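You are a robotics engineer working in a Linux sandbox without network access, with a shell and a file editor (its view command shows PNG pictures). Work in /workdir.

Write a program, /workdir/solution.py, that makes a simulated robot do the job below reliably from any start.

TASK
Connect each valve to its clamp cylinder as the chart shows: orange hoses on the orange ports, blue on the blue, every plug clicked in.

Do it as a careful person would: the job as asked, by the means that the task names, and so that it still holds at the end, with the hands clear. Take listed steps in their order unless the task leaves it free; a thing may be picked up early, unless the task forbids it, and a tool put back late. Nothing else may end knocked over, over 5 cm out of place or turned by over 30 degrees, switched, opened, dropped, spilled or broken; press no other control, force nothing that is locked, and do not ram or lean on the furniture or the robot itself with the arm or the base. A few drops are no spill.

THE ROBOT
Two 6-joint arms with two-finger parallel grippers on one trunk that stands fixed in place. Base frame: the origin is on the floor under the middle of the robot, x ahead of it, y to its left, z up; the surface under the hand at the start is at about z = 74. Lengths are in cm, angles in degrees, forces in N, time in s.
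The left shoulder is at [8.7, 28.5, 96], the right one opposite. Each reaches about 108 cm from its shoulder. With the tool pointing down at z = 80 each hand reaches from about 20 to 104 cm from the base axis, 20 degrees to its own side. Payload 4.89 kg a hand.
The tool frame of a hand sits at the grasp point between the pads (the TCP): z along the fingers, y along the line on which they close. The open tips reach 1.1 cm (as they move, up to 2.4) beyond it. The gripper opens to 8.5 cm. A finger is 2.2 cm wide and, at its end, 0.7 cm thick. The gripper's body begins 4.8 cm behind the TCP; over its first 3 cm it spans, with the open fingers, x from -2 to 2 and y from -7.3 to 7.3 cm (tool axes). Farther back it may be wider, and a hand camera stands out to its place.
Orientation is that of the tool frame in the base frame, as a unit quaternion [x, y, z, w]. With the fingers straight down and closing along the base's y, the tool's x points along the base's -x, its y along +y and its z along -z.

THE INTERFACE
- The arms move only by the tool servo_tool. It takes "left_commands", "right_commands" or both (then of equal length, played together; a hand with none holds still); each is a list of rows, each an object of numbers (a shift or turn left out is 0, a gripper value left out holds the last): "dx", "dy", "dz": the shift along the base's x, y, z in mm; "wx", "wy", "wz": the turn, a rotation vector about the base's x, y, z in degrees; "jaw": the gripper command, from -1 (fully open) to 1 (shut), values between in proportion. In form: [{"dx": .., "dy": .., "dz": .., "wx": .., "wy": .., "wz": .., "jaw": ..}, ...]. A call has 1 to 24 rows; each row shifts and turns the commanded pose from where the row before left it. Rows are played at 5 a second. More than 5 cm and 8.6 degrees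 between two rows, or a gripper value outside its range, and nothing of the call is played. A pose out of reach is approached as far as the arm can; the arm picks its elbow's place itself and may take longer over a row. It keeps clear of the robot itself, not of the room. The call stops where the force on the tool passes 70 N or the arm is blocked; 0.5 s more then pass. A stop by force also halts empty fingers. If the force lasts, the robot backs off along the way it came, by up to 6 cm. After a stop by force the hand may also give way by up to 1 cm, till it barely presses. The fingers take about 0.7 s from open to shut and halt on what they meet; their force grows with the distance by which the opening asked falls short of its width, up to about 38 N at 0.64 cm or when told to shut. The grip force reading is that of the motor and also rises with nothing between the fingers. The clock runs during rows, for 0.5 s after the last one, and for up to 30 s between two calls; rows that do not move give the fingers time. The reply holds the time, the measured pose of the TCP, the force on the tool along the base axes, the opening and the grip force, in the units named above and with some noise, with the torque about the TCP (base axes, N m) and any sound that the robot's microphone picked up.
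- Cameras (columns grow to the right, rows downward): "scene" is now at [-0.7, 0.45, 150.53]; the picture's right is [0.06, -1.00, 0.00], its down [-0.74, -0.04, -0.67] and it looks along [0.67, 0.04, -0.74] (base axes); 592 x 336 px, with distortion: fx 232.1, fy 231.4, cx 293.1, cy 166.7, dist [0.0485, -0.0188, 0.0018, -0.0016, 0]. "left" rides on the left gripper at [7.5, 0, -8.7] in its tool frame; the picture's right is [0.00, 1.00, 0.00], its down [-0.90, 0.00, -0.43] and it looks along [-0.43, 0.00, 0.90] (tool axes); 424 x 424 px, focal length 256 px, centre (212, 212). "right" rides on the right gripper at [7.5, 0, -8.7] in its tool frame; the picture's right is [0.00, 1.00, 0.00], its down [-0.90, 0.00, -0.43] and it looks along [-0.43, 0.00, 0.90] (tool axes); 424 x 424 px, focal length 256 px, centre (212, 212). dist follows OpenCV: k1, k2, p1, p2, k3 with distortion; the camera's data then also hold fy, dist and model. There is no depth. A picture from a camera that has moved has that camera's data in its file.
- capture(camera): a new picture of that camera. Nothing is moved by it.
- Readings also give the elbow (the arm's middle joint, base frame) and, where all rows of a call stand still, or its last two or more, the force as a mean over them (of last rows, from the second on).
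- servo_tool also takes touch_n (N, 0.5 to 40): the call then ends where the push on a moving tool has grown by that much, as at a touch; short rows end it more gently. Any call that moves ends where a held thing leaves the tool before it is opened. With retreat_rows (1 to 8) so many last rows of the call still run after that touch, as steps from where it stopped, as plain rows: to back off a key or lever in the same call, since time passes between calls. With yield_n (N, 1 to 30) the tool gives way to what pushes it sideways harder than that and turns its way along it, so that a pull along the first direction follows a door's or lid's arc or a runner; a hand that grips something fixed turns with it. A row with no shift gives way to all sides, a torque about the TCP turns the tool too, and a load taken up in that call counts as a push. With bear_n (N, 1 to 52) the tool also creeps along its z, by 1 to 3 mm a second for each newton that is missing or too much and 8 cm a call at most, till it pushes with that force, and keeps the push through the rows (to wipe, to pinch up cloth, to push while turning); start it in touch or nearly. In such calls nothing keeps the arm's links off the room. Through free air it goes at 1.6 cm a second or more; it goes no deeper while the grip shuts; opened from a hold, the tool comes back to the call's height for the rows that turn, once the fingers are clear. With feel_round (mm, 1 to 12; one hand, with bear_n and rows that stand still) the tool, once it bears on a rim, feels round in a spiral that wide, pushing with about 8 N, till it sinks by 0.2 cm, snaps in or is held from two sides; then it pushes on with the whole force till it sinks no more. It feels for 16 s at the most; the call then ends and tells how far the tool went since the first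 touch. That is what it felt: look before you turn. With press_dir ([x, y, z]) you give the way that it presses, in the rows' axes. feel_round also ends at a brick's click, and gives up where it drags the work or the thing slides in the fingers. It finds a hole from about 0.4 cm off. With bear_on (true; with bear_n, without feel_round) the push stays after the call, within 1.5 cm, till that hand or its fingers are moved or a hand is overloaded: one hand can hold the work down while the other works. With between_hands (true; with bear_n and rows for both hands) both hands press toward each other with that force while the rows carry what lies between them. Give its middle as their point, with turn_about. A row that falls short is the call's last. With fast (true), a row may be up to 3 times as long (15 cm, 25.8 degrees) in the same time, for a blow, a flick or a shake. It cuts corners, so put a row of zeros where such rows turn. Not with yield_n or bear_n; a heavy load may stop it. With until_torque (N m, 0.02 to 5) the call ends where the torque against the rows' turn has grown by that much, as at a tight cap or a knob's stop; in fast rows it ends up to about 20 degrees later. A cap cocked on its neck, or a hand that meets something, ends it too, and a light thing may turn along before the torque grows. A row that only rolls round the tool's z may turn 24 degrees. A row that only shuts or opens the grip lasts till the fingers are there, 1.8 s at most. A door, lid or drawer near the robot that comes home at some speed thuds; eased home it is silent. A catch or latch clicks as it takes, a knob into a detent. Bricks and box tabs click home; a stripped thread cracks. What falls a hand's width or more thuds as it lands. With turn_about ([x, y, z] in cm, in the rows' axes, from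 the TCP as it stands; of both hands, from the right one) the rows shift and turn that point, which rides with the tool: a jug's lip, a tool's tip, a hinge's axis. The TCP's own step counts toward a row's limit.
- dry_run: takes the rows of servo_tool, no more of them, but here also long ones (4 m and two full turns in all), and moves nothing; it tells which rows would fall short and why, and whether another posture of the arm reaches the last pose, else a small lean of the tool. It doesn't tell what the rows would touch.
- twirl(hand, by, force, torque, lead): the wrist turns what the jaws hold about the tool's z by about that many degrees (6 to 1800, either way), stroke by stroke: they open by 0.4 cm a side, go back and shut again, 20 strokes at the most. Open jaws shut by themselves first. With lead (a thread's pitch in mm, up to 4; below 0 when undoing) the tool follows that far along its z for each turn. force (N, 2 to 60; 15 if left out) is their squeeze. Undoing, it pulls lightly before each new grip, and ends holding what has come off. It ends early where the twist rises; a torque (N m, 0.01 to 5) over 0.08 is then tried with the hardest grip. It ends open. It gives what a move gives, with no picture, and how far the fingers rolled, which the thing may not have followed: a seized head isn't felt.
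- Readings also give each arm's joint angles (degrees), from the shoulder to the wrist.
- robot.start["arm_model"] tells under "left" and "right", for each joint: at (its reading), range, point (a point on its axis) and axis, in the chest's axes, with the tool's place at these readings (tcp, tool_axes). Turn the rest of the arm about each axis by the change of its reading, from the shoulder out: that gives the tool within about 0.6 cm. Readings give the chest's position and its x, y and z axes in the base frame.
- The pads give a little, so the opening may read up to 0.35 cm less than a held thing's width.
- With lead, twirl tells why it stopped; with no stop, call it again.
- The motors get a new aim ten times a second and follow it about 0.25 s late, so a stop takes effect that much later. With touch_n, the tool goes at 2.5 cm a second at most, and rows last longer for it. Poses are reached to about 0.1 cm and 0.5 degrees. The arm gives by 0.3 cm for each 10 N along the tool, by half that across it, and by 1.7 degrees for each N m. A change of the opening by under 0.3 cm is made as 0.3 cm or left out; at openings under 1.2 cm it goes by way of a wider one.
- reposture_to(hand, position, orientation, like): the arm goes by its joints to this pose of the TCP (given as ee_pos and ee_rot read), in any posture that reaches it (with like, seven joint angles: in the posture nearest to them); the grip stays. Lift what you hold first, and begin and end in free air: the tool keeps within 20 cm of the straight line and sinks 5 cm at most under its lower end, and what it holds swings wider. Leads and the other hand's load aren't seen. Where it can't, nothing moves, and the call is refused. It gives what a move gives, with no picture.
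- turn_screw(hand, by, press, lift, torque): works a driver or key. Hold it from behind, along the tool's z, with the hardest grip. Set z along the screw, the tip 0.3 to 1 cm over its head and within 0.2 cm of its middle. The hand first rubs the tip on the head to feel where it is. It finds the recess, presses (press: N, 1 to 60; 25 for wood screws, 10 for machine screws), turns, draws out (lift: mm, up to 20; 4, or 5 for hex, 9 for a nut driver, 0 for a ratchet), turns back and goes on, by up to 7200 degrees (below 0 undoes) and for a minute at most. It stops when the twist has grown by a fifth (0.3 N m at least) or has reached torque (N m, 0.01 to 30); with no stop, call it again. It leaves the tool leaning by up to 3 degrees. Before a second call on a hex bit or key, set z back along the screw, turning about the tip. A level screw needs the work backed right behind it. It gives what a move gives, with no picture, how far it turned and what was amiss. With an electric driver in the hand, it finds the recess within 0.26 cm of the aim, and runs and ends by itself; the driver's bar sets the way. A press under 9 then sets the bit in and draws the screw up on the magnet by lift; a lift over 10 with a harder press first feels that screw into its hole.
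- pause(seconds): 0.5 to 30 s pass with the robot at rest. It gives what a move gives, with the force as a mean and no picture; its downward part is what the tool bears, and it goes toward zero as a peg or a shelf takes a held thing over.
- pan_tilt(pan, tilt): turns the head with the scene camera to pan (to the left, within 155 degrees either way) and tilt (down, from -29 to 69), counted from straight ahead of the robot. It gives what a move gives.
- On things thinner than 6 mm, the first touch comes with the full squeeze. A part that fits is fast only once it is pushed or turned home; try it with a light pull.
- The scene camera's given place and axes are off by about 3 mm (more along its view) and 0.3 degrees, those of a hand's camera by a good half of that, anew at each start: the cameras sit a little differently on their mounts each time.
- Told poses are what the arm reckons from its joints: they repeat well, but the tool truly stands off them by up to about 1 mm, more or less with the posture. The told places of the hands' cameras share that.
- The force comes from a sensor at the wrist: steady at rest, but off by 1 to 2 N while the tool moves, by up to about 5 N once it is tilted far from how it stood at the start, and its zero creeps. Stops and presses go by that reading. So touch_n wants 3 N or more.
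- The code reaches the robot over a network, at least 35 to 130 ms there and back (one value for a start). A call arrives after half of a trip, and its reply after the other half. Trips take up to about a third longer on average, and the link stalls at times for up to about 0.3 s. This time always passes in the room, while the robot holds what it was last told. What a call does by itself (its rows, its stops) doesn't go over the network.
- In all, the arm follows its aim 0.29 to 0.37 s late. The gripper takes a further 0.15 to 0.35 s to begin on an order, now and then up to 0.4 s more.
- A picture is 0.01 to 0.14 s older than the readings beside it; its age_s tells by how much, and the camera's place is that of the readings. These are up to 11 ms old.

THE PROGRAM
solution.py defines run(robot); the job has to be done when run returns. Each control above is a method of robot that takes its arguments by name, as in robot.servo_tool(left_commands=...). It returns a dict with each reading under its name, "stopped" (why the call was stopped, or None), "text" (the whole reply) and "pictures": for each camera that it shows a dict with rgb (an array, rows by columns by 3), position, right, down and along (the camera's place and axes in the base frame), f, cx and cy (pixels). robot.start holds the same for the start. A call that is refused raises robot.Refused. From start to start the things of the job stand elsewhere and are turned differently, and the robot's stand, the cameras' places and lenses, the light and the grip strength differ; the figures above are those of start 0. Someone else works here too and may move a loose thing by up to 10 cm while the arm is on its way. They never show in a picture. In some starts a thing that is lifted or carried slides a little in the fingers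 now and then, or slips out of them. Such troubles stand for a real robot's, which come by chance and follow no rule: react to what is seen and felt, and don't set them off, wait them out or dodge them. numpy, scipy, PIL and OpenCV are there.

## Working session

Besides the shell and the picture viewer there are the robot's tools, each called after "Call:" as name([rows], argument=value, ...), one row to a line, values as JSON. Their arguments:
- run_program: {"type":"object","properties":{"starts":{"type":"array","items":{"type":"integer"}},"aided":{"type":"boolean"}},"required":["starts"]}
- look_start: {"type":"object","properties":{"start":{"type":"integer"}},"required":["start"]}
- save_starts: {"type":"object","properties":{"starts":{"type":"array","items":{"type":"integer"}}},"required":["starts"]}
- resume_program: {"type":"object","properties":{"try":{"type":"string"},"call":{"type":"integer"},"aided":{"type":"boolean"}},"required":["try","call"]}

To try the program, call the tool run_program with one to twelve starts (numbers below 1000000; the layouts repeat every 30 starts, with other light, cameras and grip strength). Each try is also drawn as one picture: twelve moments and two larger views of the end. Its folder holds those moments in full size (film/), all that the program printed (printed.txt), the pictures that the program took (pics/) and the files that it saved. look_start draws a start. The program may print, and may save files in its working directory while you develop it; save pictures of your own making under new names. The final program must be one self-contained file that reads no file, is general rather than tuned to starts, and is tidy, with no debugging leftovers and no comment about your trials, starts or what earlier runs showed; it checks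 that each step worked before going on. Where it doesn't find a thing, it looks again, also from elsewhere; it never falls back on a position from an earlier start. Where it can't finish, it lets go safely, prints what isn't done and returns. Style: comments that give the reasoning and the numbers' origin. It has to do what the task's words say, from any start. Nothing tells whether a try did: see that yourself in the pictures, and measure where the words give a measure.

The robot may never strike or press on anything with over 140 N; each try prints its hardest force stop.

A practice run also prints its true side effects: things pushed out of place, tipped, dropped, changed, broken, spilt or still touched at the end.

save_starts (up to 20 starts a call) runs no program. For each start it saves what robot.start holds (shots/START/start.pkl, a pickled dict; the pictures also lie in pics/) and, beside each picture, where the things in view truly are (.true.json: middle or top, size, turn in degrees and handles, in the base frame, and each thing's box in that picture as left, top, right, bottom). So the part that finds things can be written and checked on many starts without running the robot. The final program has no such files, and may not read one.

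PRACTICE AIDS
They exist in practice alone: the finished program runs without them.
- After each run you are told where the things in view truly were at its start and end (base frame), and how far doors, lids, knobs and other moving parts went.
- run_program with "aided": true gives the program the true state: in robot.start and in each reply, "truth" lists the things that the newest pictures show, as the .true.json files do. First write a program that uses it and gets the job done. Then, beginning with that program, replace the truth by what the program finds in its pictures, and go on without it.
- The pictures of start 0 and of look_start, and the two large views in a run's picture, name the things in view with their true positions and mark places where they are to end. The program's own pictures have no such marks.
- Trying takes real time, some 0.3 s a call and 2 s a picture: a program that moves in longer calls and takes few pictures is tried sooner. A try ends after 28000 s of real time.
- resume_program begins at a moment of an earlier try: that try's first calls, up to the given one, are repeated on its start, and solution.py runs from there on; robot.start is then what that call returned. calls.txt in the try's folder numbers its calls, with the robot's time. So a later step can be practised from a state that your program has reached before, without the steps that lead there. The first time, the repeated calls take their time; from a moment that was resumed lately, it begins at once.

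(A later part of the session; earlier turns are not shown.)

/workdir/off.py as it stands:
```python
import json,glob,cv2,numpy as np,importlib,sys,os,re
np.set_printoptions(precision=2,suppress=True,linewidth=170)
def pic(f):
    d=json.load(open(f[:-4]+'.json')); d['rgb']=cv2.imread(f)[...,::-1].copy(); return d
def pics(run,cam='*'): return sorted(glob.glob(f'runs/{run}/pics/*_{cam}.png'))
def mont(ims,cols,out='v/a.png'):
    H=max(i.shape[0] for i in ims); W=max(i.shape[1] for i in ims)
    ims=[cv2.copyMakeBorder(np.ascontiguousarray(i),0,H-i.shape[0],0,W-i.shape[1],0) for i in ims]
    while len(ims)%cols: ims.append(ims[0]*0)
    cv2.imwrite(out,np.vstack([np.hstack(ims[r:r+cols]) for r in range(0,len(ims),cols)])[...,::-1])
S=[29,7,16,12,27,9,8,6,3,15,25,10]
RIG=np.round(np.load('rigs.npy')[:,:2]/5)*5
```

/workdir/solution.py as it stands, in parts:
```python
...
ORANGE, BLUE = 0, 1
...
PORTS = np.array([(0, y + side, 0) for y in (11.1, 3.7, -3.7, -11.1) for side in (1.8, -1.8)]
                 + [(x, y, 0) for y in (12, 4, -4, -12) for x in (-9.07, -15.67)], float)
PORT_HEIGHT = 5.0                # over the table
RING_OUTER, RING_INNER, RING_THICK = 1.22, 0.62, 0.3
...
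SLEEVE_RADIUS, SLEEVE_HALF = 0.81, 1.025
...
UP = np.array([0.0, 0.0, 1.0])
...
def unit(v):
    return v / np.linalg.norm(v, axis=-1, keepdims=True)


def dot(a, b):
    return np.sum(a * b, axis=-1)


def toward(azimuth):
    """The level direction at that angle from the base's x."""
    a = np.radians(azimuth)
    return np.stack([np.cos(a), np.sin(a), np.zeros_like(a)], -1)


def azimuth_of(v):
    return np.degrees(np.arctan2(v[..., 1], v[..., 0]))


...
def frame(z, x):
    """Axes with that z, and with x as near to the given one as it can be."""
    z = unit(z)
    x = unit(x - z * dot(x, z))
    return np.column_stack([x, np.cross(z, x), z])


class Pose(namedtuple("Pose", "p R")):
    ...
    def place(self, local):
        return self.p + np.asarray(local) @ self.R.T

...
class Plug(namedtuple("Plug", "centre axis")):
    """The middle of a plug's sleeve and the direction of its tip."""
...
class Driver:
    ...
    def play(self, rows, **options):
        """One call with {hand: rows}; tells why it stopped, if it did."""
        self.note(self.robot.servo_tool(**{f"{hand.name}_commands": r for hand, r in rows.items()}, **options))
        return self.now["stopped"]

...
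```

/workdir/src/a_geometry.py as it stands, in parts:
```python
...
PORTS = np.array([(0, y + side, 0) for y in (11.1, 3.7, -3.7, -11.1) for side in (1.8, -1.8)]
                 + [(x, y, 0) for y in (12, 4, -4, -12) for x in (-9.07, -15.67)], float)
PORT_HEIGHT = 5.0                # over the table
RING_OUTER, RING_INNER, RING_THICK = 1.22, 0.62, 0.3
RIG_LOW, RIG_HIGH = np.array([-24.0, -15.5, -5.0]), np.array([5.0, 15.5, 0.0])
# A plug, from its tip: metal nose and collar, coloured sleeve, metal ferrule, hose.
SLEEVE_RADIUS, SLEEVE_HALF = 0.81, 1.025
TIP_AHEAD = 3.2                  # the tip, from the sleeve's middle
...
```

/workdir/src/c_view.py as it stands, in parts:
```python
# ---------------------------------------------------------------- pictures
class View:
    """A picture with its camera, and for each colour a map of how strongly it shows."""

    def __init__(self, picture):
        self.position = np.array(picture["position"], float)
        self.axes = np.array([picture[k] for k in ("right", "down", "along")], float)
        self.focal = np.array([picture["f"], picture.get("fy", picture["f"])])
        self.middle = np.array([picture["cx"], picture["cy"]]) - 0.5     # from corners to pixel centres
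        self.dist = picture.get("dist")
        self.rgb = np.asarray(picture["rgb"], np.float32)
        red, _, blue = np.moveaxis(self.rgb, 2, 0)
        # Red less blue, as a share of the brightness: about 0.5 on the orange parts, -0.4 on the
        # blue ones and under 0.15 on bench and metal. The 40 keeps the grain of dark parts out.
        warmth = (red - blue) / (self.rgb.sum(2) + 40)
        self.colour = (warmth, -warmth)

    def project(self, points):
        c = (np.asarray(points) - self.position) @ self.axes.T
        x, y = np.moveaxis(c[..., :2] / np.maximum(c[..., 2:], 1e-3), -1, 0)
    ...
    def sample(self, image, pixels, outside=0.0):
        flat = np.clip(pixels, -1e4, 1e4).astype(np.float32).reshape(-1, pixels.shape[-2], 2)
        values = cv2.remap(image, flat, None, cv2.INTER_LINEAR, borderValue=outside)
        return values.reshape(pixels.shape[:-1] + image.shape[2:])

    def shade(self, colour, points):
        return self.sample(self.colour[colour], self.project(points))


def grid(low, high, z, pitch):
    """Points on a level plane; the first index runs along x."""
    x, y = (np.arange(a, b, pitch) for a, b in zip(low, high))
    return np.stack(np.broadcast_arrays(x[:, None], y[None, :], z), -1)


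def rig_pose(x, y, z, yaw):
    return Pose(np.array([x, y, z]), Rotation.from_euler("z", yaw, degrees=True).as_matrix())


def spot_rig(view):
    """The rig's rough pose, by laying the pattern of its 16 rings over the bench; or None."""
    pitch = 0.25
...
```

View /workdir/v/a.png

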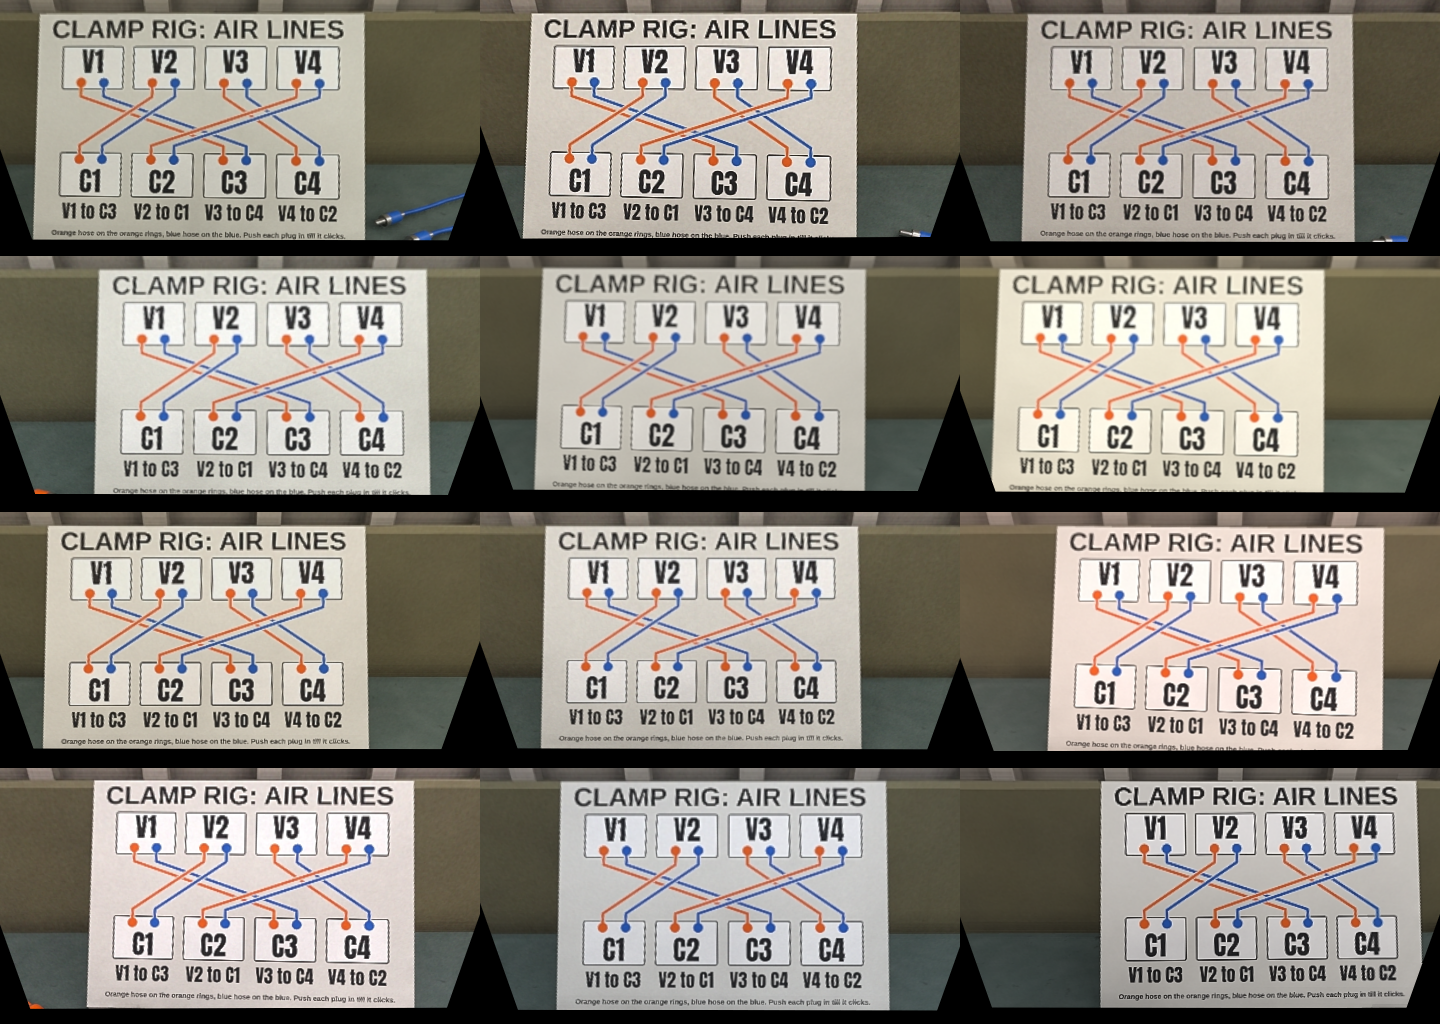

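```bash
cd /workdir && python3 - <<'E'
s=open('src/c_view.py').read()
s=s.replace('''        warmth = (red - blue) / (self.rgb.sum(2) + 40)
        self.colour = (warmth, -warmth)
''','''        warmth = (red - blue) / (self.rgb.sum(2) + 40)
        self.colour = (warmth, -warmth)
        # The plain difference blends evenly across a blurred edge, so edges are placed by that.
        self.contrast = (red - blue, blue - red)
''')
s=s.replace('''        return self.sample(self.colour[colour], self.project(points))

''','''        return self.sample(self.colour[colour], self.project(points))

    def edges(self, colour, pixels, normals, reach):
        """How far along each normal, within reach, the colour ends; and where it clearly does."""
        steps = np.arange(-reach - 1.5, reach + 1.6, 0.5)
        level = self.sample(self.contrast[colour], pixels[:, None] + steps[:, None] * normals[:, None])
        drop = level[:, :-4] - level[:, 4:]
        rows, peak = np.arange(len(drop)), 1 + drop[:, 1:-1].argmax(1)
        before, top, after = (drop[rows, peak + k] for k in (-1, 0, 1))
        shift = steps[peak + 2] + 0.25 * (after - before) / np.maximum(2 * top - before - after, 1e-3)
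        inside, outside = (self.sample(self.colour[colour], pixels + (shift + k)[:, None] * normals, 1.0)
                           for k in (-2, 2.5))
        return shift, (top >= np.maximum(before, after)) & (inside > COLOURED) & (outside < inside - 0.12)

''')
s=s.replace('''class View:''','''COLOURED = 0.2                   # the least that a colour map shows on a part of that colour


class View:''')
open('src/c_view.py','w').write(s)
E
cat > src/d_vision.py <<'E'
def chart_points(rig, across, up):
    """Points on the chart, which stands 8.5 behind the valves and leans back by 28 degrees."""
    lean = np.radians(28)
    return rig.place(np.stack(np.broadcast_arrays(
        8.5 + up * np.sin(lean), across, up * np.cos(lean) - PORT_HEIGHT), -1))


def read_chart(view, rig):
    """For each valve the cylinder that the chart's lines lead to; None if that isn't plain."""
    pitch = 0.125
    flat = grid((0, -35), (32, 35), 0, pitch)
    warmth = view.shade(ORANGE, chart_points(rig, flat[..., 1], flat[..., 0]))
    spots = cv2.GaussianBlur(warmth, (0, 0), 0.35 / pitch) - cv2.GaussianBlur(warmth, (0, 0), 1.2 / pitch)
    # Two rows of four boxes, each with an orange dot and, to its right, a blue one.
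    layout = {(row, box, colour): np.round(np.array([-9.65 * row, -8.95 * box - 2.85 * colour]) / pitch).astype(int)
              for row, box, colour in product(range(2), range(4), range(2))}
    # The chart may be turned a little, so each dot is allowed 0.6 cm of play.
    near = [cv2.dilate(sign * spots, np.ones((11, 11))) + sign * spots for sign in (1, -1)]
    score = sum(np.roll(np.tanh(near[key[2]] / 0.3), tuple(-cell), (0, 1)) for key, cell in layout.items())
    corner = np.array(np.unravel_index(score.argmax(), score.shape))
    window = np.array(list(product(range(-7, 8), repeat=2)))
    dots = {}
    for key, cell in layout.items():
        cells = (corner + cell + window) % spots.shape
        dots[key] = cells[np.argmax((-1) ** key[2] * spots[tuple(cells.T)])]
    # A line drops 1.6 cm from a valve's dot, runs straight across, and drops 1.6 cm to the cylinder's.
    stub = np.array([1.6 / pitch, 0])
    thin = warmth - cv2.medianBlur(((warmth + 1) * 127).astype(np.uint8), 21) / 127 + 1
    drawn = np.zeros((4, 4))
    for valve, cylinder, colour in product(range(4), range(4), range(2)):
        line = np.linspace(dots[0, valve, colour] - stub, dots[1, cylinder, colour] + stub, 60)
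        ink = cv2.dilate((-1) ** colour * thin, np.ones((3, 3)))
        drawn[valve, cylinder] += np.mean(ink[tuple(np.round(line).astype(int).T % np.array(ink.shape)[:, None])] > 0.05) / 2
    links = max(permutations(range(4)), key=lambda order: drawn[range(4), order].sum())
    return links if drawn[range(4), links].min() > 0.7 else None


Fit = namedtuple("Fit", "values spread seen")


def fit_outlines(outline, views, spread, reaches, play=0.1):
    """Fits a model to the colour edges in some views.

    outline(values, view) gives for points on the model's outline their colours, places,
    tangents and outward directions. The values start at zero and are held there by `spread`.
    Each view may also be shifted by about `play` pixels, and its edges may lie a little outward
    or inward, as shading and blur make them. Returns the values, their remaining spread, and
    for each view which of the points were seen where the model puts them.
    """
    count = len(spread)
    spread = np.r_[spread, np.tile([play, play, 0.3], len(views))]
    x = np.zeros(len(spread))

    def misses(x):
        out = []
        for view, extra, (targets, normals, _) in zip(views, x[count:].reshape(-1, 3), found):
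            pixels = view.project(outline(x[:count], view)[1]) + extra[:2]
            out.append(dot(pixels - targets, normals) + extra[2])
        return out

    for reach in reaches:
        found = []
        for view, extra in zip(views, x[count:].reshape(-1, 3)):
            colours, points, tangents, outward = outline(x[:count], view)
            pixels = view.project(points)
            normals = unit(view.project(points + 0.01 * tangents) - pixels)[:, ::-1] * (1, -1)
            normals *= np.sign(dot(view.project(points + 0.01 * outward) - pixels, normals))[:, None]
            pixels += extra[:2]
            shift, clear = np.zeros(len(points)), np.zeros(len(points), bool)
            for colour in np.unique(colours):
                its = colours == colour
                shift[its], clear[its] = view.edges(colour, pixels[its], normals[its], reach)
            found.append((pixels + np.where(clear, shift, 0)[:, None] * normals, normals, clear))
        clear = np.concatenate([f[2] for f in found])
        # Gauss-Newton; edges far from the model, which belong to other things, count less and less.
        for scale in reach * np.array([1, 0.5, 0.3, 0.2]):
            miss = np.concatenate(misses(x))
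            slopes = np.array([np.concatenate(misses(x + step)) - miss for step in np.diag(spread * 1e-3)]).T * 1e3
            weight = clear / (1 + (miss / scale) ** 2) ** 2 / 0.4 ** 2       # an edge is good to 0.4 pixels
            normal = slopes.T @ (weight[:, None] * slopes) + np.eye(len(x))
            x -= spread * np.linalg.solve(normal, slopes.T @ (weight * miss) + x / spread)
    seen = [f[2] & (np.abs(miss) < 1.0) for f, miss in zip(found, misses(x))]
    return Fit(x[:count], (spread * np.sqrt(np.diag(np.linalg.inv(normal))))[:count], seen)


def fit_rig(view, rig, shift, turn, reaches):
    """The rig's pose, from its rings, if it is within about `shift` and `turn` of the given one;
    and the share of each ring's outline that was seen."""
    outward = toward(np.arange(0, 360, 15.0) + 7.5)
    tangents = np.cross(UP, outward)
    # The outer edge of a ring is its foot on the near side and its top on the far side.
    near = dot(outward, unit(view.position - rig.place(PORTS))[:, None]) > 0

    def moved(values):
        return rig_pose(*(rig.p + values[:3]), azimuth_of(rig.R[:, 0]) + values[3])

    def outline(values, _):
        centres = moved(values).place(PORTS)[:, None]
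        points = np.concatenate([centres + RING_OUTER * outward - RING_THICK * near[..., None] * UP,
                                 centres + RING_INNER * outward], 1)
        return (np.repeat(np.arange(16) % 2, points.shape[1]), points.reshape(-1, 3),
                np.tile(tangents, (32, 1)), np.tile(np.r_[outward, -outward], (16, 1)))

    # A hand camera's axes are off by about 0.15 degrees, which is 0.7 pixels.
    fit = fit_outlines(outline, [view], [shift, shift, min(shift, 0.3), turn], reaches, play=0.7)
    return moved(fit.values), fit.seen[0].reshape(16, -1).mean(1)


def sleeve_outline(plug, colour, view):
    """Points, tangents and outward directions on the outline of a plug's sleeve."""
    sight = unit(plug.centre - view.position)
    side = unit(np.cross(plug.axis, sight))
    facing = np.cross(plug.axis, side)
    lengthwise = np.linspace(-0.8, 0.8, 9)[:, None] * plug.axis
    parts = [(lengthwise + sign * SLEEVE_RADIUS * side, plug.axis, sign * side) for sign in (1, -1)]
    # The front rim meets the collar on the near side. The rear face is coloured too: where that
    # shows, the outline is its far rim, on either side of the ferrule.
    for sign, arc in ((1, np.linspace(-56, 56, 9)), (-1, np.array([-62, -54, -46, -38, -10, 10, 38, 46, 54, 62]))):
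        s, c = np.sin(np.radians(arc))[:, None], np.cos(np.radians(arc))[:, None]
        half = -facing if sign < 0 and dot(plug.axis, sight) > 0 else facing
        parts.append((sign * SLEEVE_HALF * plug.axis + SLEEVE_RADIUS * (s * side + c * half),
                      c * side - s * half, sign * plug.axis))
    points, tangents, outward = (np.concatenate([np.broadcast_to(part[k], part[0].shape) for part in parts])
                                 for k in range(3))
    return np.full(len(points), colour), plug.centre + points, tangents, outward


def fit_plug(views, colour, guess, shift, turn, reaches=(6, 3, 2)):
    """A plug's pose from its sleeve's outline in some views; None unless each of them shows it.
    `shift` (along the base's axes) and `turn` (sideways, and up or down) tell how good the guess is."""
    axes = frame(guess.axis, np.cross(guess.axis, UP) + 1e-6)

    def moved(values):
        return Plug(guess.centre + values[:3], unit(axes @ np.r_[values[3:], 1]))

    fit = fit_outlines(lambda values, view: sleeve_outline(moved(values), colour, view), views,
                       np.r_[np.broadcast_to(shift, 3), np.radians(np.broadcast_to(turn, 2))], reaches)
    return moved(fit.values) if min(seen.mean() for seen in fit.seen) > 0.55 else None


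# What a plug looks like, as (along its axis, across it): coloured on the sleeve and, behind the
# ferrule, on the hose; not so on collar and nose, on the ferrule, and beside them all.
PLUG_PATTERN = (
    (1, list(product((-0.6, 0, 0.6), (-0.55, 0, 0.55)))),
    (1, [(-2.3, 0), (-2.6, 0), (-2.9, 0)]),
    (-1, [(1.6, -0.5), (1.6, 0), (1.6, 0.5), (2.3, 0), (2.9, 0)]),
    (-1, list(product((-0.6, 0, 0.6), (-1.15, 1.15))) + list(product((-2.2, -2.8), (-0.8, 0.8)))))


def spot_plugs(view, colour, z, axes):
    """Plugs of a colour whose sleeves are at about height z and point along one of `axes`."""
    rays = view.rays(np.stack(np.meshgrid(*map(np.arange, view.rgb.shape[1::-1])), -1))
    distance = (z - view.position[2]) / np.minimum(rays[..., 2], -1e-3)
    # Only a sleeve is so thick that a point in it is 0.5 cm from every edge; a hose's radius is 0.3.
    thick = cv2.distanceTransform((view.colour[colour] > COLOURED).astype(np.uint8), cv2.DIST_L2, 5)
    thick *= distance * dot(rays, view.axes[2]) / view.focal[0]
    cores = ((thick > 0.5) & (distance < 60)).astype(np.uint8)
    plugs = []
    for middle in cv2.connectedComponentsWithStats(cores)[3][1:]:
        ray = view.rays(middle)
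        centre = view.position + ray * (z - view.position[2]) / ray[2]
        sides = unit(np.cross(axes, ray))
        marks = []
        for sign, spots in PLUG_PATTERN:
            along, across = np.array(spots).T[..., None]
            shade = view.shade(colour, centre + along * axes[:, None] + across * sides[:, None])
            marks.append(np.mean(1 / (1 + np.exp(-sign * (shade - COLOURED) / 0.04)), 1))
        score = np.prod(marks, 0)
        if score.max() > 0.3:
            plugs.append(Plug(centre, axes[score.argmax()]))
    return plugs


E
cat > build.sh <<'E'
#!/bin/sh
cd /workdir; cat src/[a-h]_*.py $1 > solution.py
E
chmod +x build.sh; ./build.sh; cat > t3.py <<'E'
from off import *
import solution,time
from solution import *
for s in S:
    F=pics(f'013_start{s}','left'); G=pics(f'013_start{s}','right'); rig=rig_pose(*RIG[s],79,0)
    r0=spot_rig(View(pic(pics(f'013_start{s}','scene')[0])))
    t=time.time(); out=[s,read_chart(View(pic(F[2])),r0)]
    for f,g,a in ((F[3],r0,(1,1.5,(10,6,3,2))),(G[2],r0,(1,1.5,(10,6,3,2))),(F[4],rig,(.2,.1,(5,3,2))),(G[3],rig,(.2,.1,(5,3,2)))):
        r,seen=fit_rig(View(pic(f)),g,*a); out+=[r.p-rig.p,'%.2f %.2f'%(azimuth_of(r.R[:,0]),seen.mean())]
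    print(*out,'%.1f'%(time.time()-t))
E
python3 t3.py
```

```text
29 (2, 0, 3, 1) [-0.21  0.11 -0.26] 0.03 0.93 [-0.02 -0.01 -0.51] -0.17 0.84 [-0.08  0.14 -0.2 ] 0.06 0.64 [-0.06  0.18 -0.29] -0.07 0.40 0.3
7 (2, 0, 3, 1) [-0.48 -0.19  0.25] 0.03 0.94 [-0.28  0.04 -0.01] 0.00 0.86 [-0.48 -0.14  0.26] 0.12 0.65 [-0.21  0.09  0.05] 0.00 0.41 0.3
16 (2, 0, 3, 1) [-0.04  0.14 -0.36] 0.13 0.88 [-0.06  0.    0.02] -0.04 0.84 [ 0.17  0.09 -0.16] 0.12 0.62 [-0.04  0.01  0.1 ] -0.01 0.39 0.3
12 (2, 0, 3, 1) [-0.43  0.02  0.03] 0.03 0.87 [-0.22 -0.02 -0.01] 0.22 0.81 [-0.3   0.09  0.1 ] 0.03 0.61 [-0.18  0.01  0.04] 0.17 0.39 0.3
27 (2, 0, 3, 1) [-0.24  0.19 -0.17] 0.02 0.85 [ 0.   -0.27  0.03] 0.06 0.82 [-0.1   0.11  0.01] 0.00 0.63 [ 0.12 -0.19  0.04] 0.08 0.38 0.2
9 (2, 0, 3, 1) [-0.1   0.08 -0.26] -0.08 0.86 [ 0.02  0.15 -0.29] 0.04 0.83 [ 0.05  0.08 -0.06] -0.11 0.62 [ 0.04  0.19 -0.05] -0.01 0.39 0.2
8 (2, 0, 3, 1) [-0.28  0.1  -0.07] 0.08 0.94 [-0.09  0.22 -0.3 ] 0.14 0.78 [-0.2   0.07  0.04] 0.06 0.64 [ 0.01  0.4  -0.19] 0.09 0.37 0.2
6 (2, 0, 3, 1) [-0.39 -0.04 -0.2 ] -0.15 0.90 [-0.39 -0.02 -0.25] -0.16 0.83 [-0.24 -0.07 -0.09] -0.17 0.64 [-0.34  0.08 -0.16] -0.01 0.36 0.2
3 (2, 0, 3, 1) [-0.58 -0.02 -0.01] -0.15 0.91 [-0.07 -0.03 -0.03] 0.11 0.83 [-0.53 -0.02 -0.02] -0.18 0.62 [-0.01  0.08  0.  ] 0.18 0.39 0.2
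15 (2, 0, 3, 1) [-0.08  0.01  0.01] 0.15 0.94 [-0.14  0.14 -0.39] -0.06 0.76 [-0.04  0.01  0.1 ] 0.14 0.64 [-0.14  0.3  -0.23] -0.01 0.38 0.2
25 (2, 0, 3, 1) [-1.59 -0.88  1.41] -1.16 0.15 [-0.32 -0.18  0.09] -0.16 0.84 [-0.23  0.07 -0.03] -0.02 0.65 [-0.27 -0.16  0.11] -0.06 0.44 0.3
10 (2, 0, 3, 1) [-0.14 -0.09 -0.2 ] 0.17 0.94 [-0.15 -0.32  0.09] -0.09 0.78 [ 0.   -0.1  -0.05] 0.15 0.65 [-0.04 -0.26  0.05] 0.00 0.36 0.3
```

```bash
cd /workdir && cat > t4.py <<'E'
from off import *
import solution as so,time
from solution import *
rows=[];ims=[]
for s in S:
    F=pics(f'013_start{s}','left'); G=pics(f'013_start{s}','right'); rig=rig_pose(*RIG[s],79,0)
    for f in (F[4],G[3],F[3]):
        v=View(pic(f)); r,seen=fit_rig(v,rig,.3,.1,(7,4,2,2))
        out=toward(np.arange(0,360,15.)+7.5); tg=np.cross(UP,out)
        for k,c in enumerate(r.place(PORTS)):
            if seen[k]<.6: continue
            dist=np.linalg.norm(v.position-c)
            if dist>(15 if f!=F[3] else 40): continue
            cs=dot(out,unit((v.position-c)*[1,1,0])); row=[f==F[3],k,dist]
            for rad,sg in((RING_OUTER,1),(RING_INNER,-1)):
                P=c+rad*out-(RING_THICK*(cs>0)[:,None]*UP if sg>0 else 0); px=v.project(P)
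                n=unit(v.project(P+.01*tg)-px)[:,::-1]*(1,-1); n*=np.sign(dot(v.project(P+.01*sg*out)-px,n))[:,None]
                sh,ok=v.edges(k%2,px,n,3); sh=np.where(ok,sh,np.nan)
                row+=[np.nanmean(sh[cs>.7]),np.nanmean(sh[abs(cs)<.45]),np.nanmean(sh[cs<-.7])]
                if rad==RING_INNER: row+=list(np.linalg.lstsq(n[ok],sh[ok],rcond=None)[0])
            rows.append(row)
rows=np.array(rows); A=rows[rows[:,0]==0]; print(np.nanmedian(A,0),np.nanstd(A,0)); B=rows[rows[:,0]==1]
for k in range(16): print(k,np.nanmedian(B[B[:,1]==k],0)[2:])
AX=toward(np.arange(0,360,5.))
for s in S:
    for h in('left','right'):
        f=pics(f'013_start{s}',h)[1]; v=View(pic(f)); im=v.rgb.astype(np.uint8).copy(); t=time.time()
        for c in(0,1):
            for p in spot_plugs(v,c,74.8,AX):
                q=fit_plug([v],c,p,[.3,.3,.05],[6,2],(3,2))
                a,b=v.project([(q or p).centre,(q or p).tip+2*(q or p).axis]).round().astype(int); cv2.line(im,tuple(a.tolist()),tuple(b.tolist()),(0,255,0) if q else (255,0,255),1)
        ims.append(im[:290])
print(time.time()-t)
mont(ims,4)
E
python3 -W ignore t4.py
```

```text
[ 0.    9.   13.17 -0.5  -1.61 -0.57 -0.02 -0.25 -0.64  0.17  0.32] [0.   3.51 1.18 0.58 0.32 0.62 0.6  0.14 0.54 0.72 0.54]
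0 [36.54 -2.1  -1.08  1.22  1.36  0.45 -0.79  0.08  1.16]
1 [35.42 -2.1  -1.08  1.41  1.22  0.36 -0.95  0.04  1.19]
2 [34.61 -2.08 -0.97  1.27  1.32  0.42 -0.88  0.04  1.22]
3 [34.22 -2.12 -1.05  1.33  1.31  0.36 -0.93 -0.    1.17]
4 [34.21 -1.99 -0.96  1.38  1.31  0.48 -0.88  0.02  1.15]
5 [34.59 -2.19 -1.04  1.33  1.4   0.29 -0.93 -0.02  1.2 ]
6 [35.39 -2.15 -1.02  1.52  1.45  0.47 -1.01 -0.01  1.26]
7 [36.49 -2.28 -1.15  1.23  1.43  0.37 -0.93  0.06  1.29]
8 [30.45 -2.48 -1.06  1.04  1.36  0.34 -1.28  0.15  1.44]
9 [27.38 -2.63 -1.28  0.87  1.28  0.2  -1.7   0.23  1.69]
10 [28.22 -2.57 -1.    0.92  1.27  0.32 -1.26  0.06  1.37]
11 [24.88 -2.76 -1.09  0.66  1.49  0.07 -1.63  0.01  1.71]
12 [28.18 -2.6  -0.96  0.99  1.31  0.34 -1.29 -0.08  1.36]
13 [24.82 -2.84 -1.12  0.72  1.31  0.02 -1.72 -0.12  1.64]
14 [30.35 -2.6  -1.06  1.04  1.3   0.31 -1.38 -0.12  1.34]
15 [27.21 -2.84 -1.16  0.88  1.3   0.1  -1.69 -0.09  1.67]
0.1971111297607422
```

View /workdir/v/a.png

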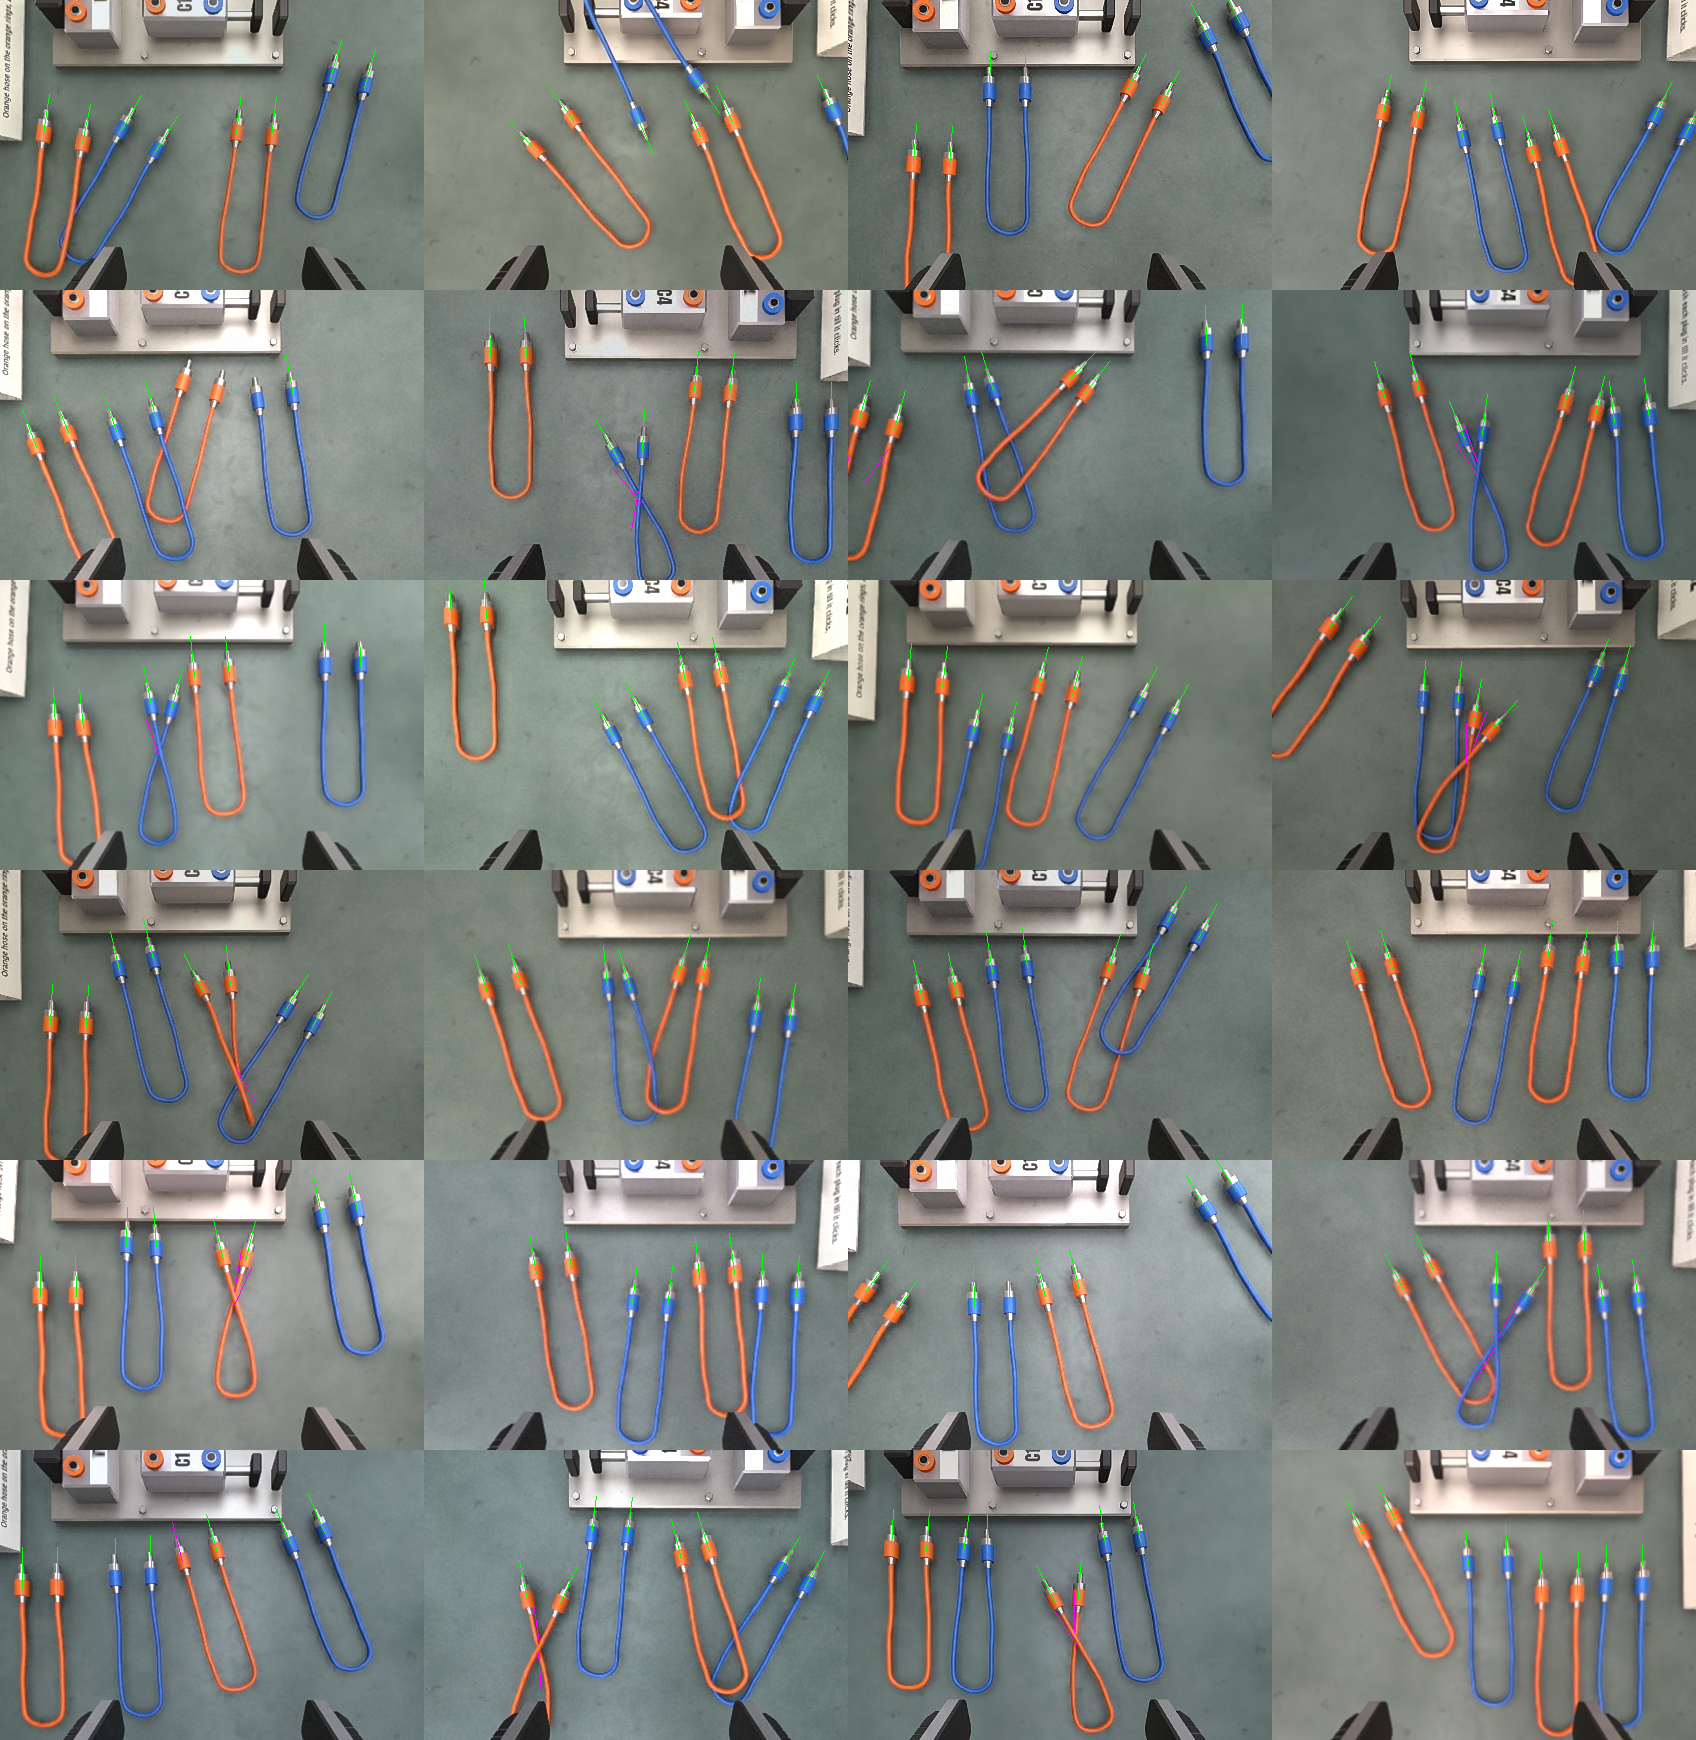

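```bash
cd /workdir && python3 - <<'E'
s=open('src/c_view.py').read()
s=s.replace('''The 40 keeps the grain of dark parts out.
        warmth = (red - blue) / (self.rgb.sum(2) + 40)''','''The 40 keeps the grain of dark parts out,
        # and the cap at 380 keeps highlights from washing the colour out.
        warmth = (red - blue) / (np.minimum(self.rgb.sum(2), 380) + 40)''')
open('src/c_view.py','w').write(s)
E
./build.sh; cat > t5.py <<'E'
from off import *
import solution as so,time
from solution import *
from scipy.sparse import lil_matrix
out=toward(np.arange(0,360,15.)+7.5); tg=np.cross(UP,out)
V=[]
for s in S:
    F=pics(f'013_start{s}','left'); G=pics(f'013_start{s}','right'); rig=rig_pose(*RIG[s],79,0)
    for f in (F[4],G[3],F[3],G[2]):
        v=View(pic(f)); r,seen=fit_rig(v,rig,.4,.1,(7,4,2,2)); V.append((v,r))
g0=np.array([-9.07,-15.67,0,1.22,.62,.3,0,0,0,7.4,1.8,1.22])
def model(g,r,v,x):
    P=np.array([(0,y*g[9]+sd*g[10],0) for y in(1.5,.5,-.5,-1.5) for sd in(1,-1)]+[(xx,y,g[2]) for y in(12,4,-4,-12) for xx in g[:2]])
    c=rig_pose(*(r.p+x[:3]),azimuth_of(r.R[:,0])+x[3]).place(P)[:,None]
    near=dot(out,unit(v.position-r.place(PORTS))[:,None])>0
    ro=np.r_[[g[11]]*8,[g[3]]*8][:,None,None]
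    pts=np.concatenate([c+ro*out-g[5]*near[...,None]*UP,c+g[4]*out+g[8]*UP],1).reshape(-1,3)
    return pts
X=np.zeros((len(V),7)); g=g0.copy()
def px(g,r,v,x):
    P=model(g,r,v,x); w=Rot.from_rotvec(np.array([x[4],x[5],0])@v.axes/255.5).as_matrix()
    return v.project((P-v.position)@w.T+v.position)+g[6:8]
Rot=Rotation
for it in range(3):
    T=[]
    for (v,r),x in zip(V,X):
        P=model(g,r,v,x); p0=v.project(P); n=unit(v.project(P+.01*np.tile(tg,(32,1)))-p0)[:,::-1]*(1,-1); n*=np.sign(dot(v.project(P+.01*np.tile(np.r_[out,-out],(16,1)))-p0,n))[:,None]
        p=px(g,r,v,x); col=np.repeat(np.arange(16)%2,48); sh=np.zeros(len(P)); ok=sh>1
        for c in(0,1): sh[col==c],ok[col==c]=v.edges(c,p[col==c],n[col==c],3)
        T.append((p+sh[:,None]*n,n,ok))
    def res(z):
        g=z[:12]; X=z[12:].reshape(-1,7)
        return np.concatenate([np.r_[(dot(px(g,r,v,x)-t,n)+x[6])[ok],x[4:6]*.4/.7] for (v,r),x,(t,n,ok) in zip(V,X,T)])
    ns=[t[2].sum()+2 for t in T]; J=lil_matrix((sum(ns),12+7*len(V))); J[:,:12]=1; o=0
    for i,k in enumerate(ns): J[o:o+k,12+7*i:19+7*i]=1; o+=k
    R=least_squares(res,np.r_[g,X.ravel()],jac_sparsity=J,loss='cauchy',f_scale=.5,x_scale='jac',max_nfev=25)
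    g=R.x[:12]; X=R.x[12:].reshape(-1,7); print(g.round(3).tolist(),np.median(abs(R.fun)),X.mean(0),X.std(0))
E
python3 -W ignore t5.py
```

```text
[-9.1, -15.696, 0.019, 1.108, 0.624, 0.343, -0.024, 0.048, -0.033, 7.398, 1.803, 1.105] 0.22847098948565595 [ 0.02  0.01  0.06  0.03 -0.4   0.02  0.09] [0.03 0.02 0.05 0.03 0.35 0.3  0.05]
[-9.105, -15.7, 0.021, 1.1, 0.634, 0.358, -0.031, 0.065, -0.052, 7.399, 1.802, 1.1] 0.1948093726569219 [ 0.02  0.01  0.07  0.03 -0.4   0.    0.14] [0.03 0.02 0.05 0.03 0.38 0.33 0.05]
[-9.105, -15.7, 0.021, 1.095, 0.637, 0.361, -0.037, 0.057, -0.055, 7.399, 1.802, 1.094] 0.18889150138611632 [ 0.02  0.01  0.08  0.03 -0.38 -0.02  0.17] [0.03 0.02 0.06 0.04 0.4  0.37 0.04]
```

```bash
cd /workdir && sed -i 's/for x in (-9.07, -15.67)/for x in (-9.1, -15.7)/; s/RING_OUTER, RING_INNER, RING_THICK = 1.22, 0.62, 0.3/RING_OUTER, RING_INNER, RING_THICK = 1.1, 0.63, 0.35/' src/a_geometry.py && ./build.sh && cat > t6.py <<'E'
from off import *
import solution as so,time
from solution import *
AX=toward(np.arange(0,360,5.))
def resid(v,c,q):
    col,P,tg,out=sleeve_outline(q,c,v); px=v.project(P); n=unit(v.project(P+.01*tg)-px)[:,::-1]*(1,-1); n*=np.sign(dot(v.project(P+.01*out)-px,n))[:,None]
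    sh,ok=v.edges(c,px,n,3); sh=np.where(ok,sh,np.nan); k=dot(q.centre-v.position,v.axes[2])/255.5
    return [np.nanmean(sh[:18]),np.nanmean(sh[18:27]),np.nanmean(sh[27:]),k,ok.mean()]
A=[];n=0
for s in S:
    for h in('left','right'):
        v=View(pic(pics(f'013_start{s}',h)[1])); m=0
        for c in(0,1):
            for p in spot_plugs(v,c,74.8,AX):
                q=fit_plug([v],c,p,[.3,.3,.05],[6,2],(3,2))
                if q: A.append([c]+resid(v,c,q)); m+=1
        print(m,end=' ')
A=np.array(A); print()
for c in(0,1): print(np.nanmedian(A[A[:,0]==c],0),np.nanstd(A[A[:,0]==c],0))
for f in ['runs/004_start0/pics/014_right.png','runs/004_start0/pics/016_right.png']+pics('005_start0','right')[1:3]:
    v=View(pic(f))
    for c in(0,1):
        for p in spot_plugs(v,c,74.8,AX):
            q=fit_plug([v],c,p,[.3,.3,.05],[6,2])
            if q: print(f[-14:],c,q.centre,round(azimuth_of(q.axis),1),q.axis[2].round(3),np.array(resid(v,c,q)))
E
python3 -W ignore t6.py
```

```text
7 7 8 8 8 8 8 8 8 8 8 8 8 8 8 8 8 8 8 8 8 8 8 8 
[ 0.   -0.23 -0.45 -0.94  0.13  0.97] [0.   0.12 0.66 0.65 0.   0.08]
[ 1.   -0.4  -0.68 -1.01  0.13  1.  ] [0.   0.11 0.75 0.7  0.   0.11]
/014_right.png 0 [ 48.04 -19.11  74.79] 86.4 0.011 [-0.3  -0.39 -0.39  0.06  1.  ]
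/014_right.png 0 [ 52.66 -19.41  74.79] 86.8 0.01 [-0.3  -0.36 -0.37  0.06  1.  ]
/014_right.png 1 [ 57.74 -17.7   74.79] 93.6 -0.038 [-0.58 -0.36 -0.35  0.07  1.  ]
/014_right.png 1 [ 62.37 -17.29  74.81] 95.2 0.004 [0.13 0.12 0.09 0.07 0.62]
/016_right.png 0 [ 48.02 -19.18  74.8 ] 86.1 -0.031 [-0.3  -0.07 -0.16  0.1   1.  ]
/016_right.png 0 [ 52.63 -19.46  74.8 ] 85.6 -0.025 [-0.26 -0.15 -0.1   0.1   1.  ]
/016_right.png 0 [ 66.81 -20.24  74.79] 122.0 0.014 [-0.2  -0.05 -0.27  0.11  1.  ]
/016_right.png 1 [ 57.7  -17.71  74.8 ] 94.6 -0.022 [-0.47 -0.28 -0.3   0.1   1.  ]
/016_right.png 1 [ 62.3  -17.31  74.8 ] 93.4 -0.026 [-0.54 -0.3  -0.36  0.11  1.  ]
/002_right.png 0 [58.25 28.61 74.7 ] -112.9 0.002 [-0.06  0.22 -0.35  0.19  0.57]
/002_right.png 0 [ 52.5  -19.52  74.79] 85.7 0.064 [-0.34 -0.57 -1.04  0.08  1.  ]
/002_right.png 0 [ 66.66 -20.37  74.79] 121.0 0.03 [-0.29 -0.43 -0.43  0.08  1.  ]
/002_right.png 1 [44.26 26.87 74.77] -124.0 -0.003 [-0.51 -0.46 -0.63  0.18  0.7 ]
/002_right.png 1 [48.1  24.2  74.76] -122.2 -0.003 [-0.41 -0.26 -0.38  0.17  0.68]
/004_right.png 0 [ 52.5  -19.53  74.77] 86.0 0.038 [-0.59 -0.75 -1.25  0.06  0.86]
/004_right.png 1 [ 62.16 -17.39  74.78] 95.4 0.018 [-0.61 -0.68 -0.93  0.06  0.89]
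/004_right.png 1 [ 57.57 -17.78  74.77] 96.6 0.042 [-0.49 -0.76 -1.02  0.06  0.84]
```

```bash
cd /workdir && sed -i 's/SLEEVE_RADIUS, SLEEVE_HALF = 0.81, 1.025/SLEEVE_RADIUS, SLEEVE_HALF = 0.8, 1.0/' src/a_geometry.py && ./build.sh && cat >> off.py <<'E'
def overlay(so,v,c,q,half=60,k=4):
    m=v.project(q.centre).round().astype(int); im=cv2.getRectSubPix(v.rgb.astype(np.uint8),(2*half+1,2*half+1),(float(m[0]),float(m[1]))); im=cv2.resize(im,None,fx=k,fy=k,interpolation=cv2.INTER_CUBIC)
    for p in list(v.project(so.sleeve_outline(q,c,v)[1]))+[v.project(q.tip)]:
        cv2.circle(im,tuple(((p-m+half+.5)*k-.5).round().astype(int).tolist()),1,(0,255,0),-1)
    return im
E
cat > t7.py <<'E'
from off import *
import solution as so,time
from solution import *
exec(open('t6.py').read().split('A=[]')[0])
ims=[]
f=pics('005_start0','right')
for g in f[2:4]:
    v=View(pic(g))
    for p in spot_plugs(v,0,74.8,AX):
        q=fit_plug([v],0,p,[.3,.3,.3],[6,2])
        if q and len(ims)<3: ims.append(overlay(so,v,0,q)); print(q,np.array(resid(v,0,q)))
CONE=unit(np.array([(x,y,-1) for x in np.arange(-.6,.61,.1) for y in np.arange(-.6,.61,.1)]))
V=[View(pic(f'runs/009_start0/pics/{n}_right.png')) for n in('075','078','081')]
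for v in V: print(spot_plugs(v,0,77.2,CONE))
p=spot_plugs(V[1],0,77.2,CONE)[-1]
for vs in (V[:2],V[1:2],V[1:]):
    q=fit_plug(vs,0,p,.5,10,(8,4,2,2)); print(q)
    if q: ims+=[overlay(so,v,0,q) for v in vs]; print([np.array(resid(v,0,q)) for v in vs])
mont(ims,4)
E
python3 -W ignore t7.py
```

```text
Plug(centre=array([ 52.51, -19.42,  74.49]), axis=array([0.07, 1.  , 0.02])) [-0.16 -0.2  -0.69  0.06  0.86]
Plug(centre=array([ 52.55, -19.16,  74.09]), axis=array([0.06, 0.99, 0.13])) [ 0.39 -0.46 -0.94  0.05  0.97]
[Plug(centre=array([ 63.33, -13.76,  77.2 ]), axis=array([-0.2 ,  0.1 , -0.98])), Plug(centre=array([ 65.19, -19.93,  77.2 ]), axis=array([ 0.17,  0.51, -0.85])), Plug(centre=array([67.32,  9.51, 77.2 ]), axis=array([ 0.51,  0.09, -0.85])), Plug(centre=array([68.55, -6.36, 77.2 ]), axis=array([-0.2 , -0.1 , -0.98])), Plug(centre=array([ 69.41, -17.68,  77.2 ]), axis=array([ 0.32,  0.49, -0.81])), Plug(centre=array([76.11, -4.86, 77.2 ]), axis=array([ 0.42, -0.34, -0.84])), Plug(centre=array([76.94, 19.03, 77.2 ]), axis=array([-0.44, -0.18, -0.88]))]
[Plug(centre=array([ 61.92, -18.91,  77.2 ]), axis=array([ 0.51,  0.17, -0.85])), Plug(centre=array([ 63.62, -13.81,  77.2 ]), axis=array([ 0.2 , -0.  , -0.98])), Plug(centre=array([72.4, -5.7, 77.2]), axis=array([ 0.51, -0.09, -0.85])), Plug(centre=array([ 76.17, -14.37,  77.2 ]), axis=array([-0.19,  0.19, -0.96]))]
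[Plug(centre=array([ 64.21, -13.8 ,  77.2 ]), axis=array([-0.37, -0.  , -0.93])), Plug(centre=array([ 94.74, -15.09,  77.2 ]), axis=array([-0.  ,  0.29, -0.96]))]
None
None
None
```

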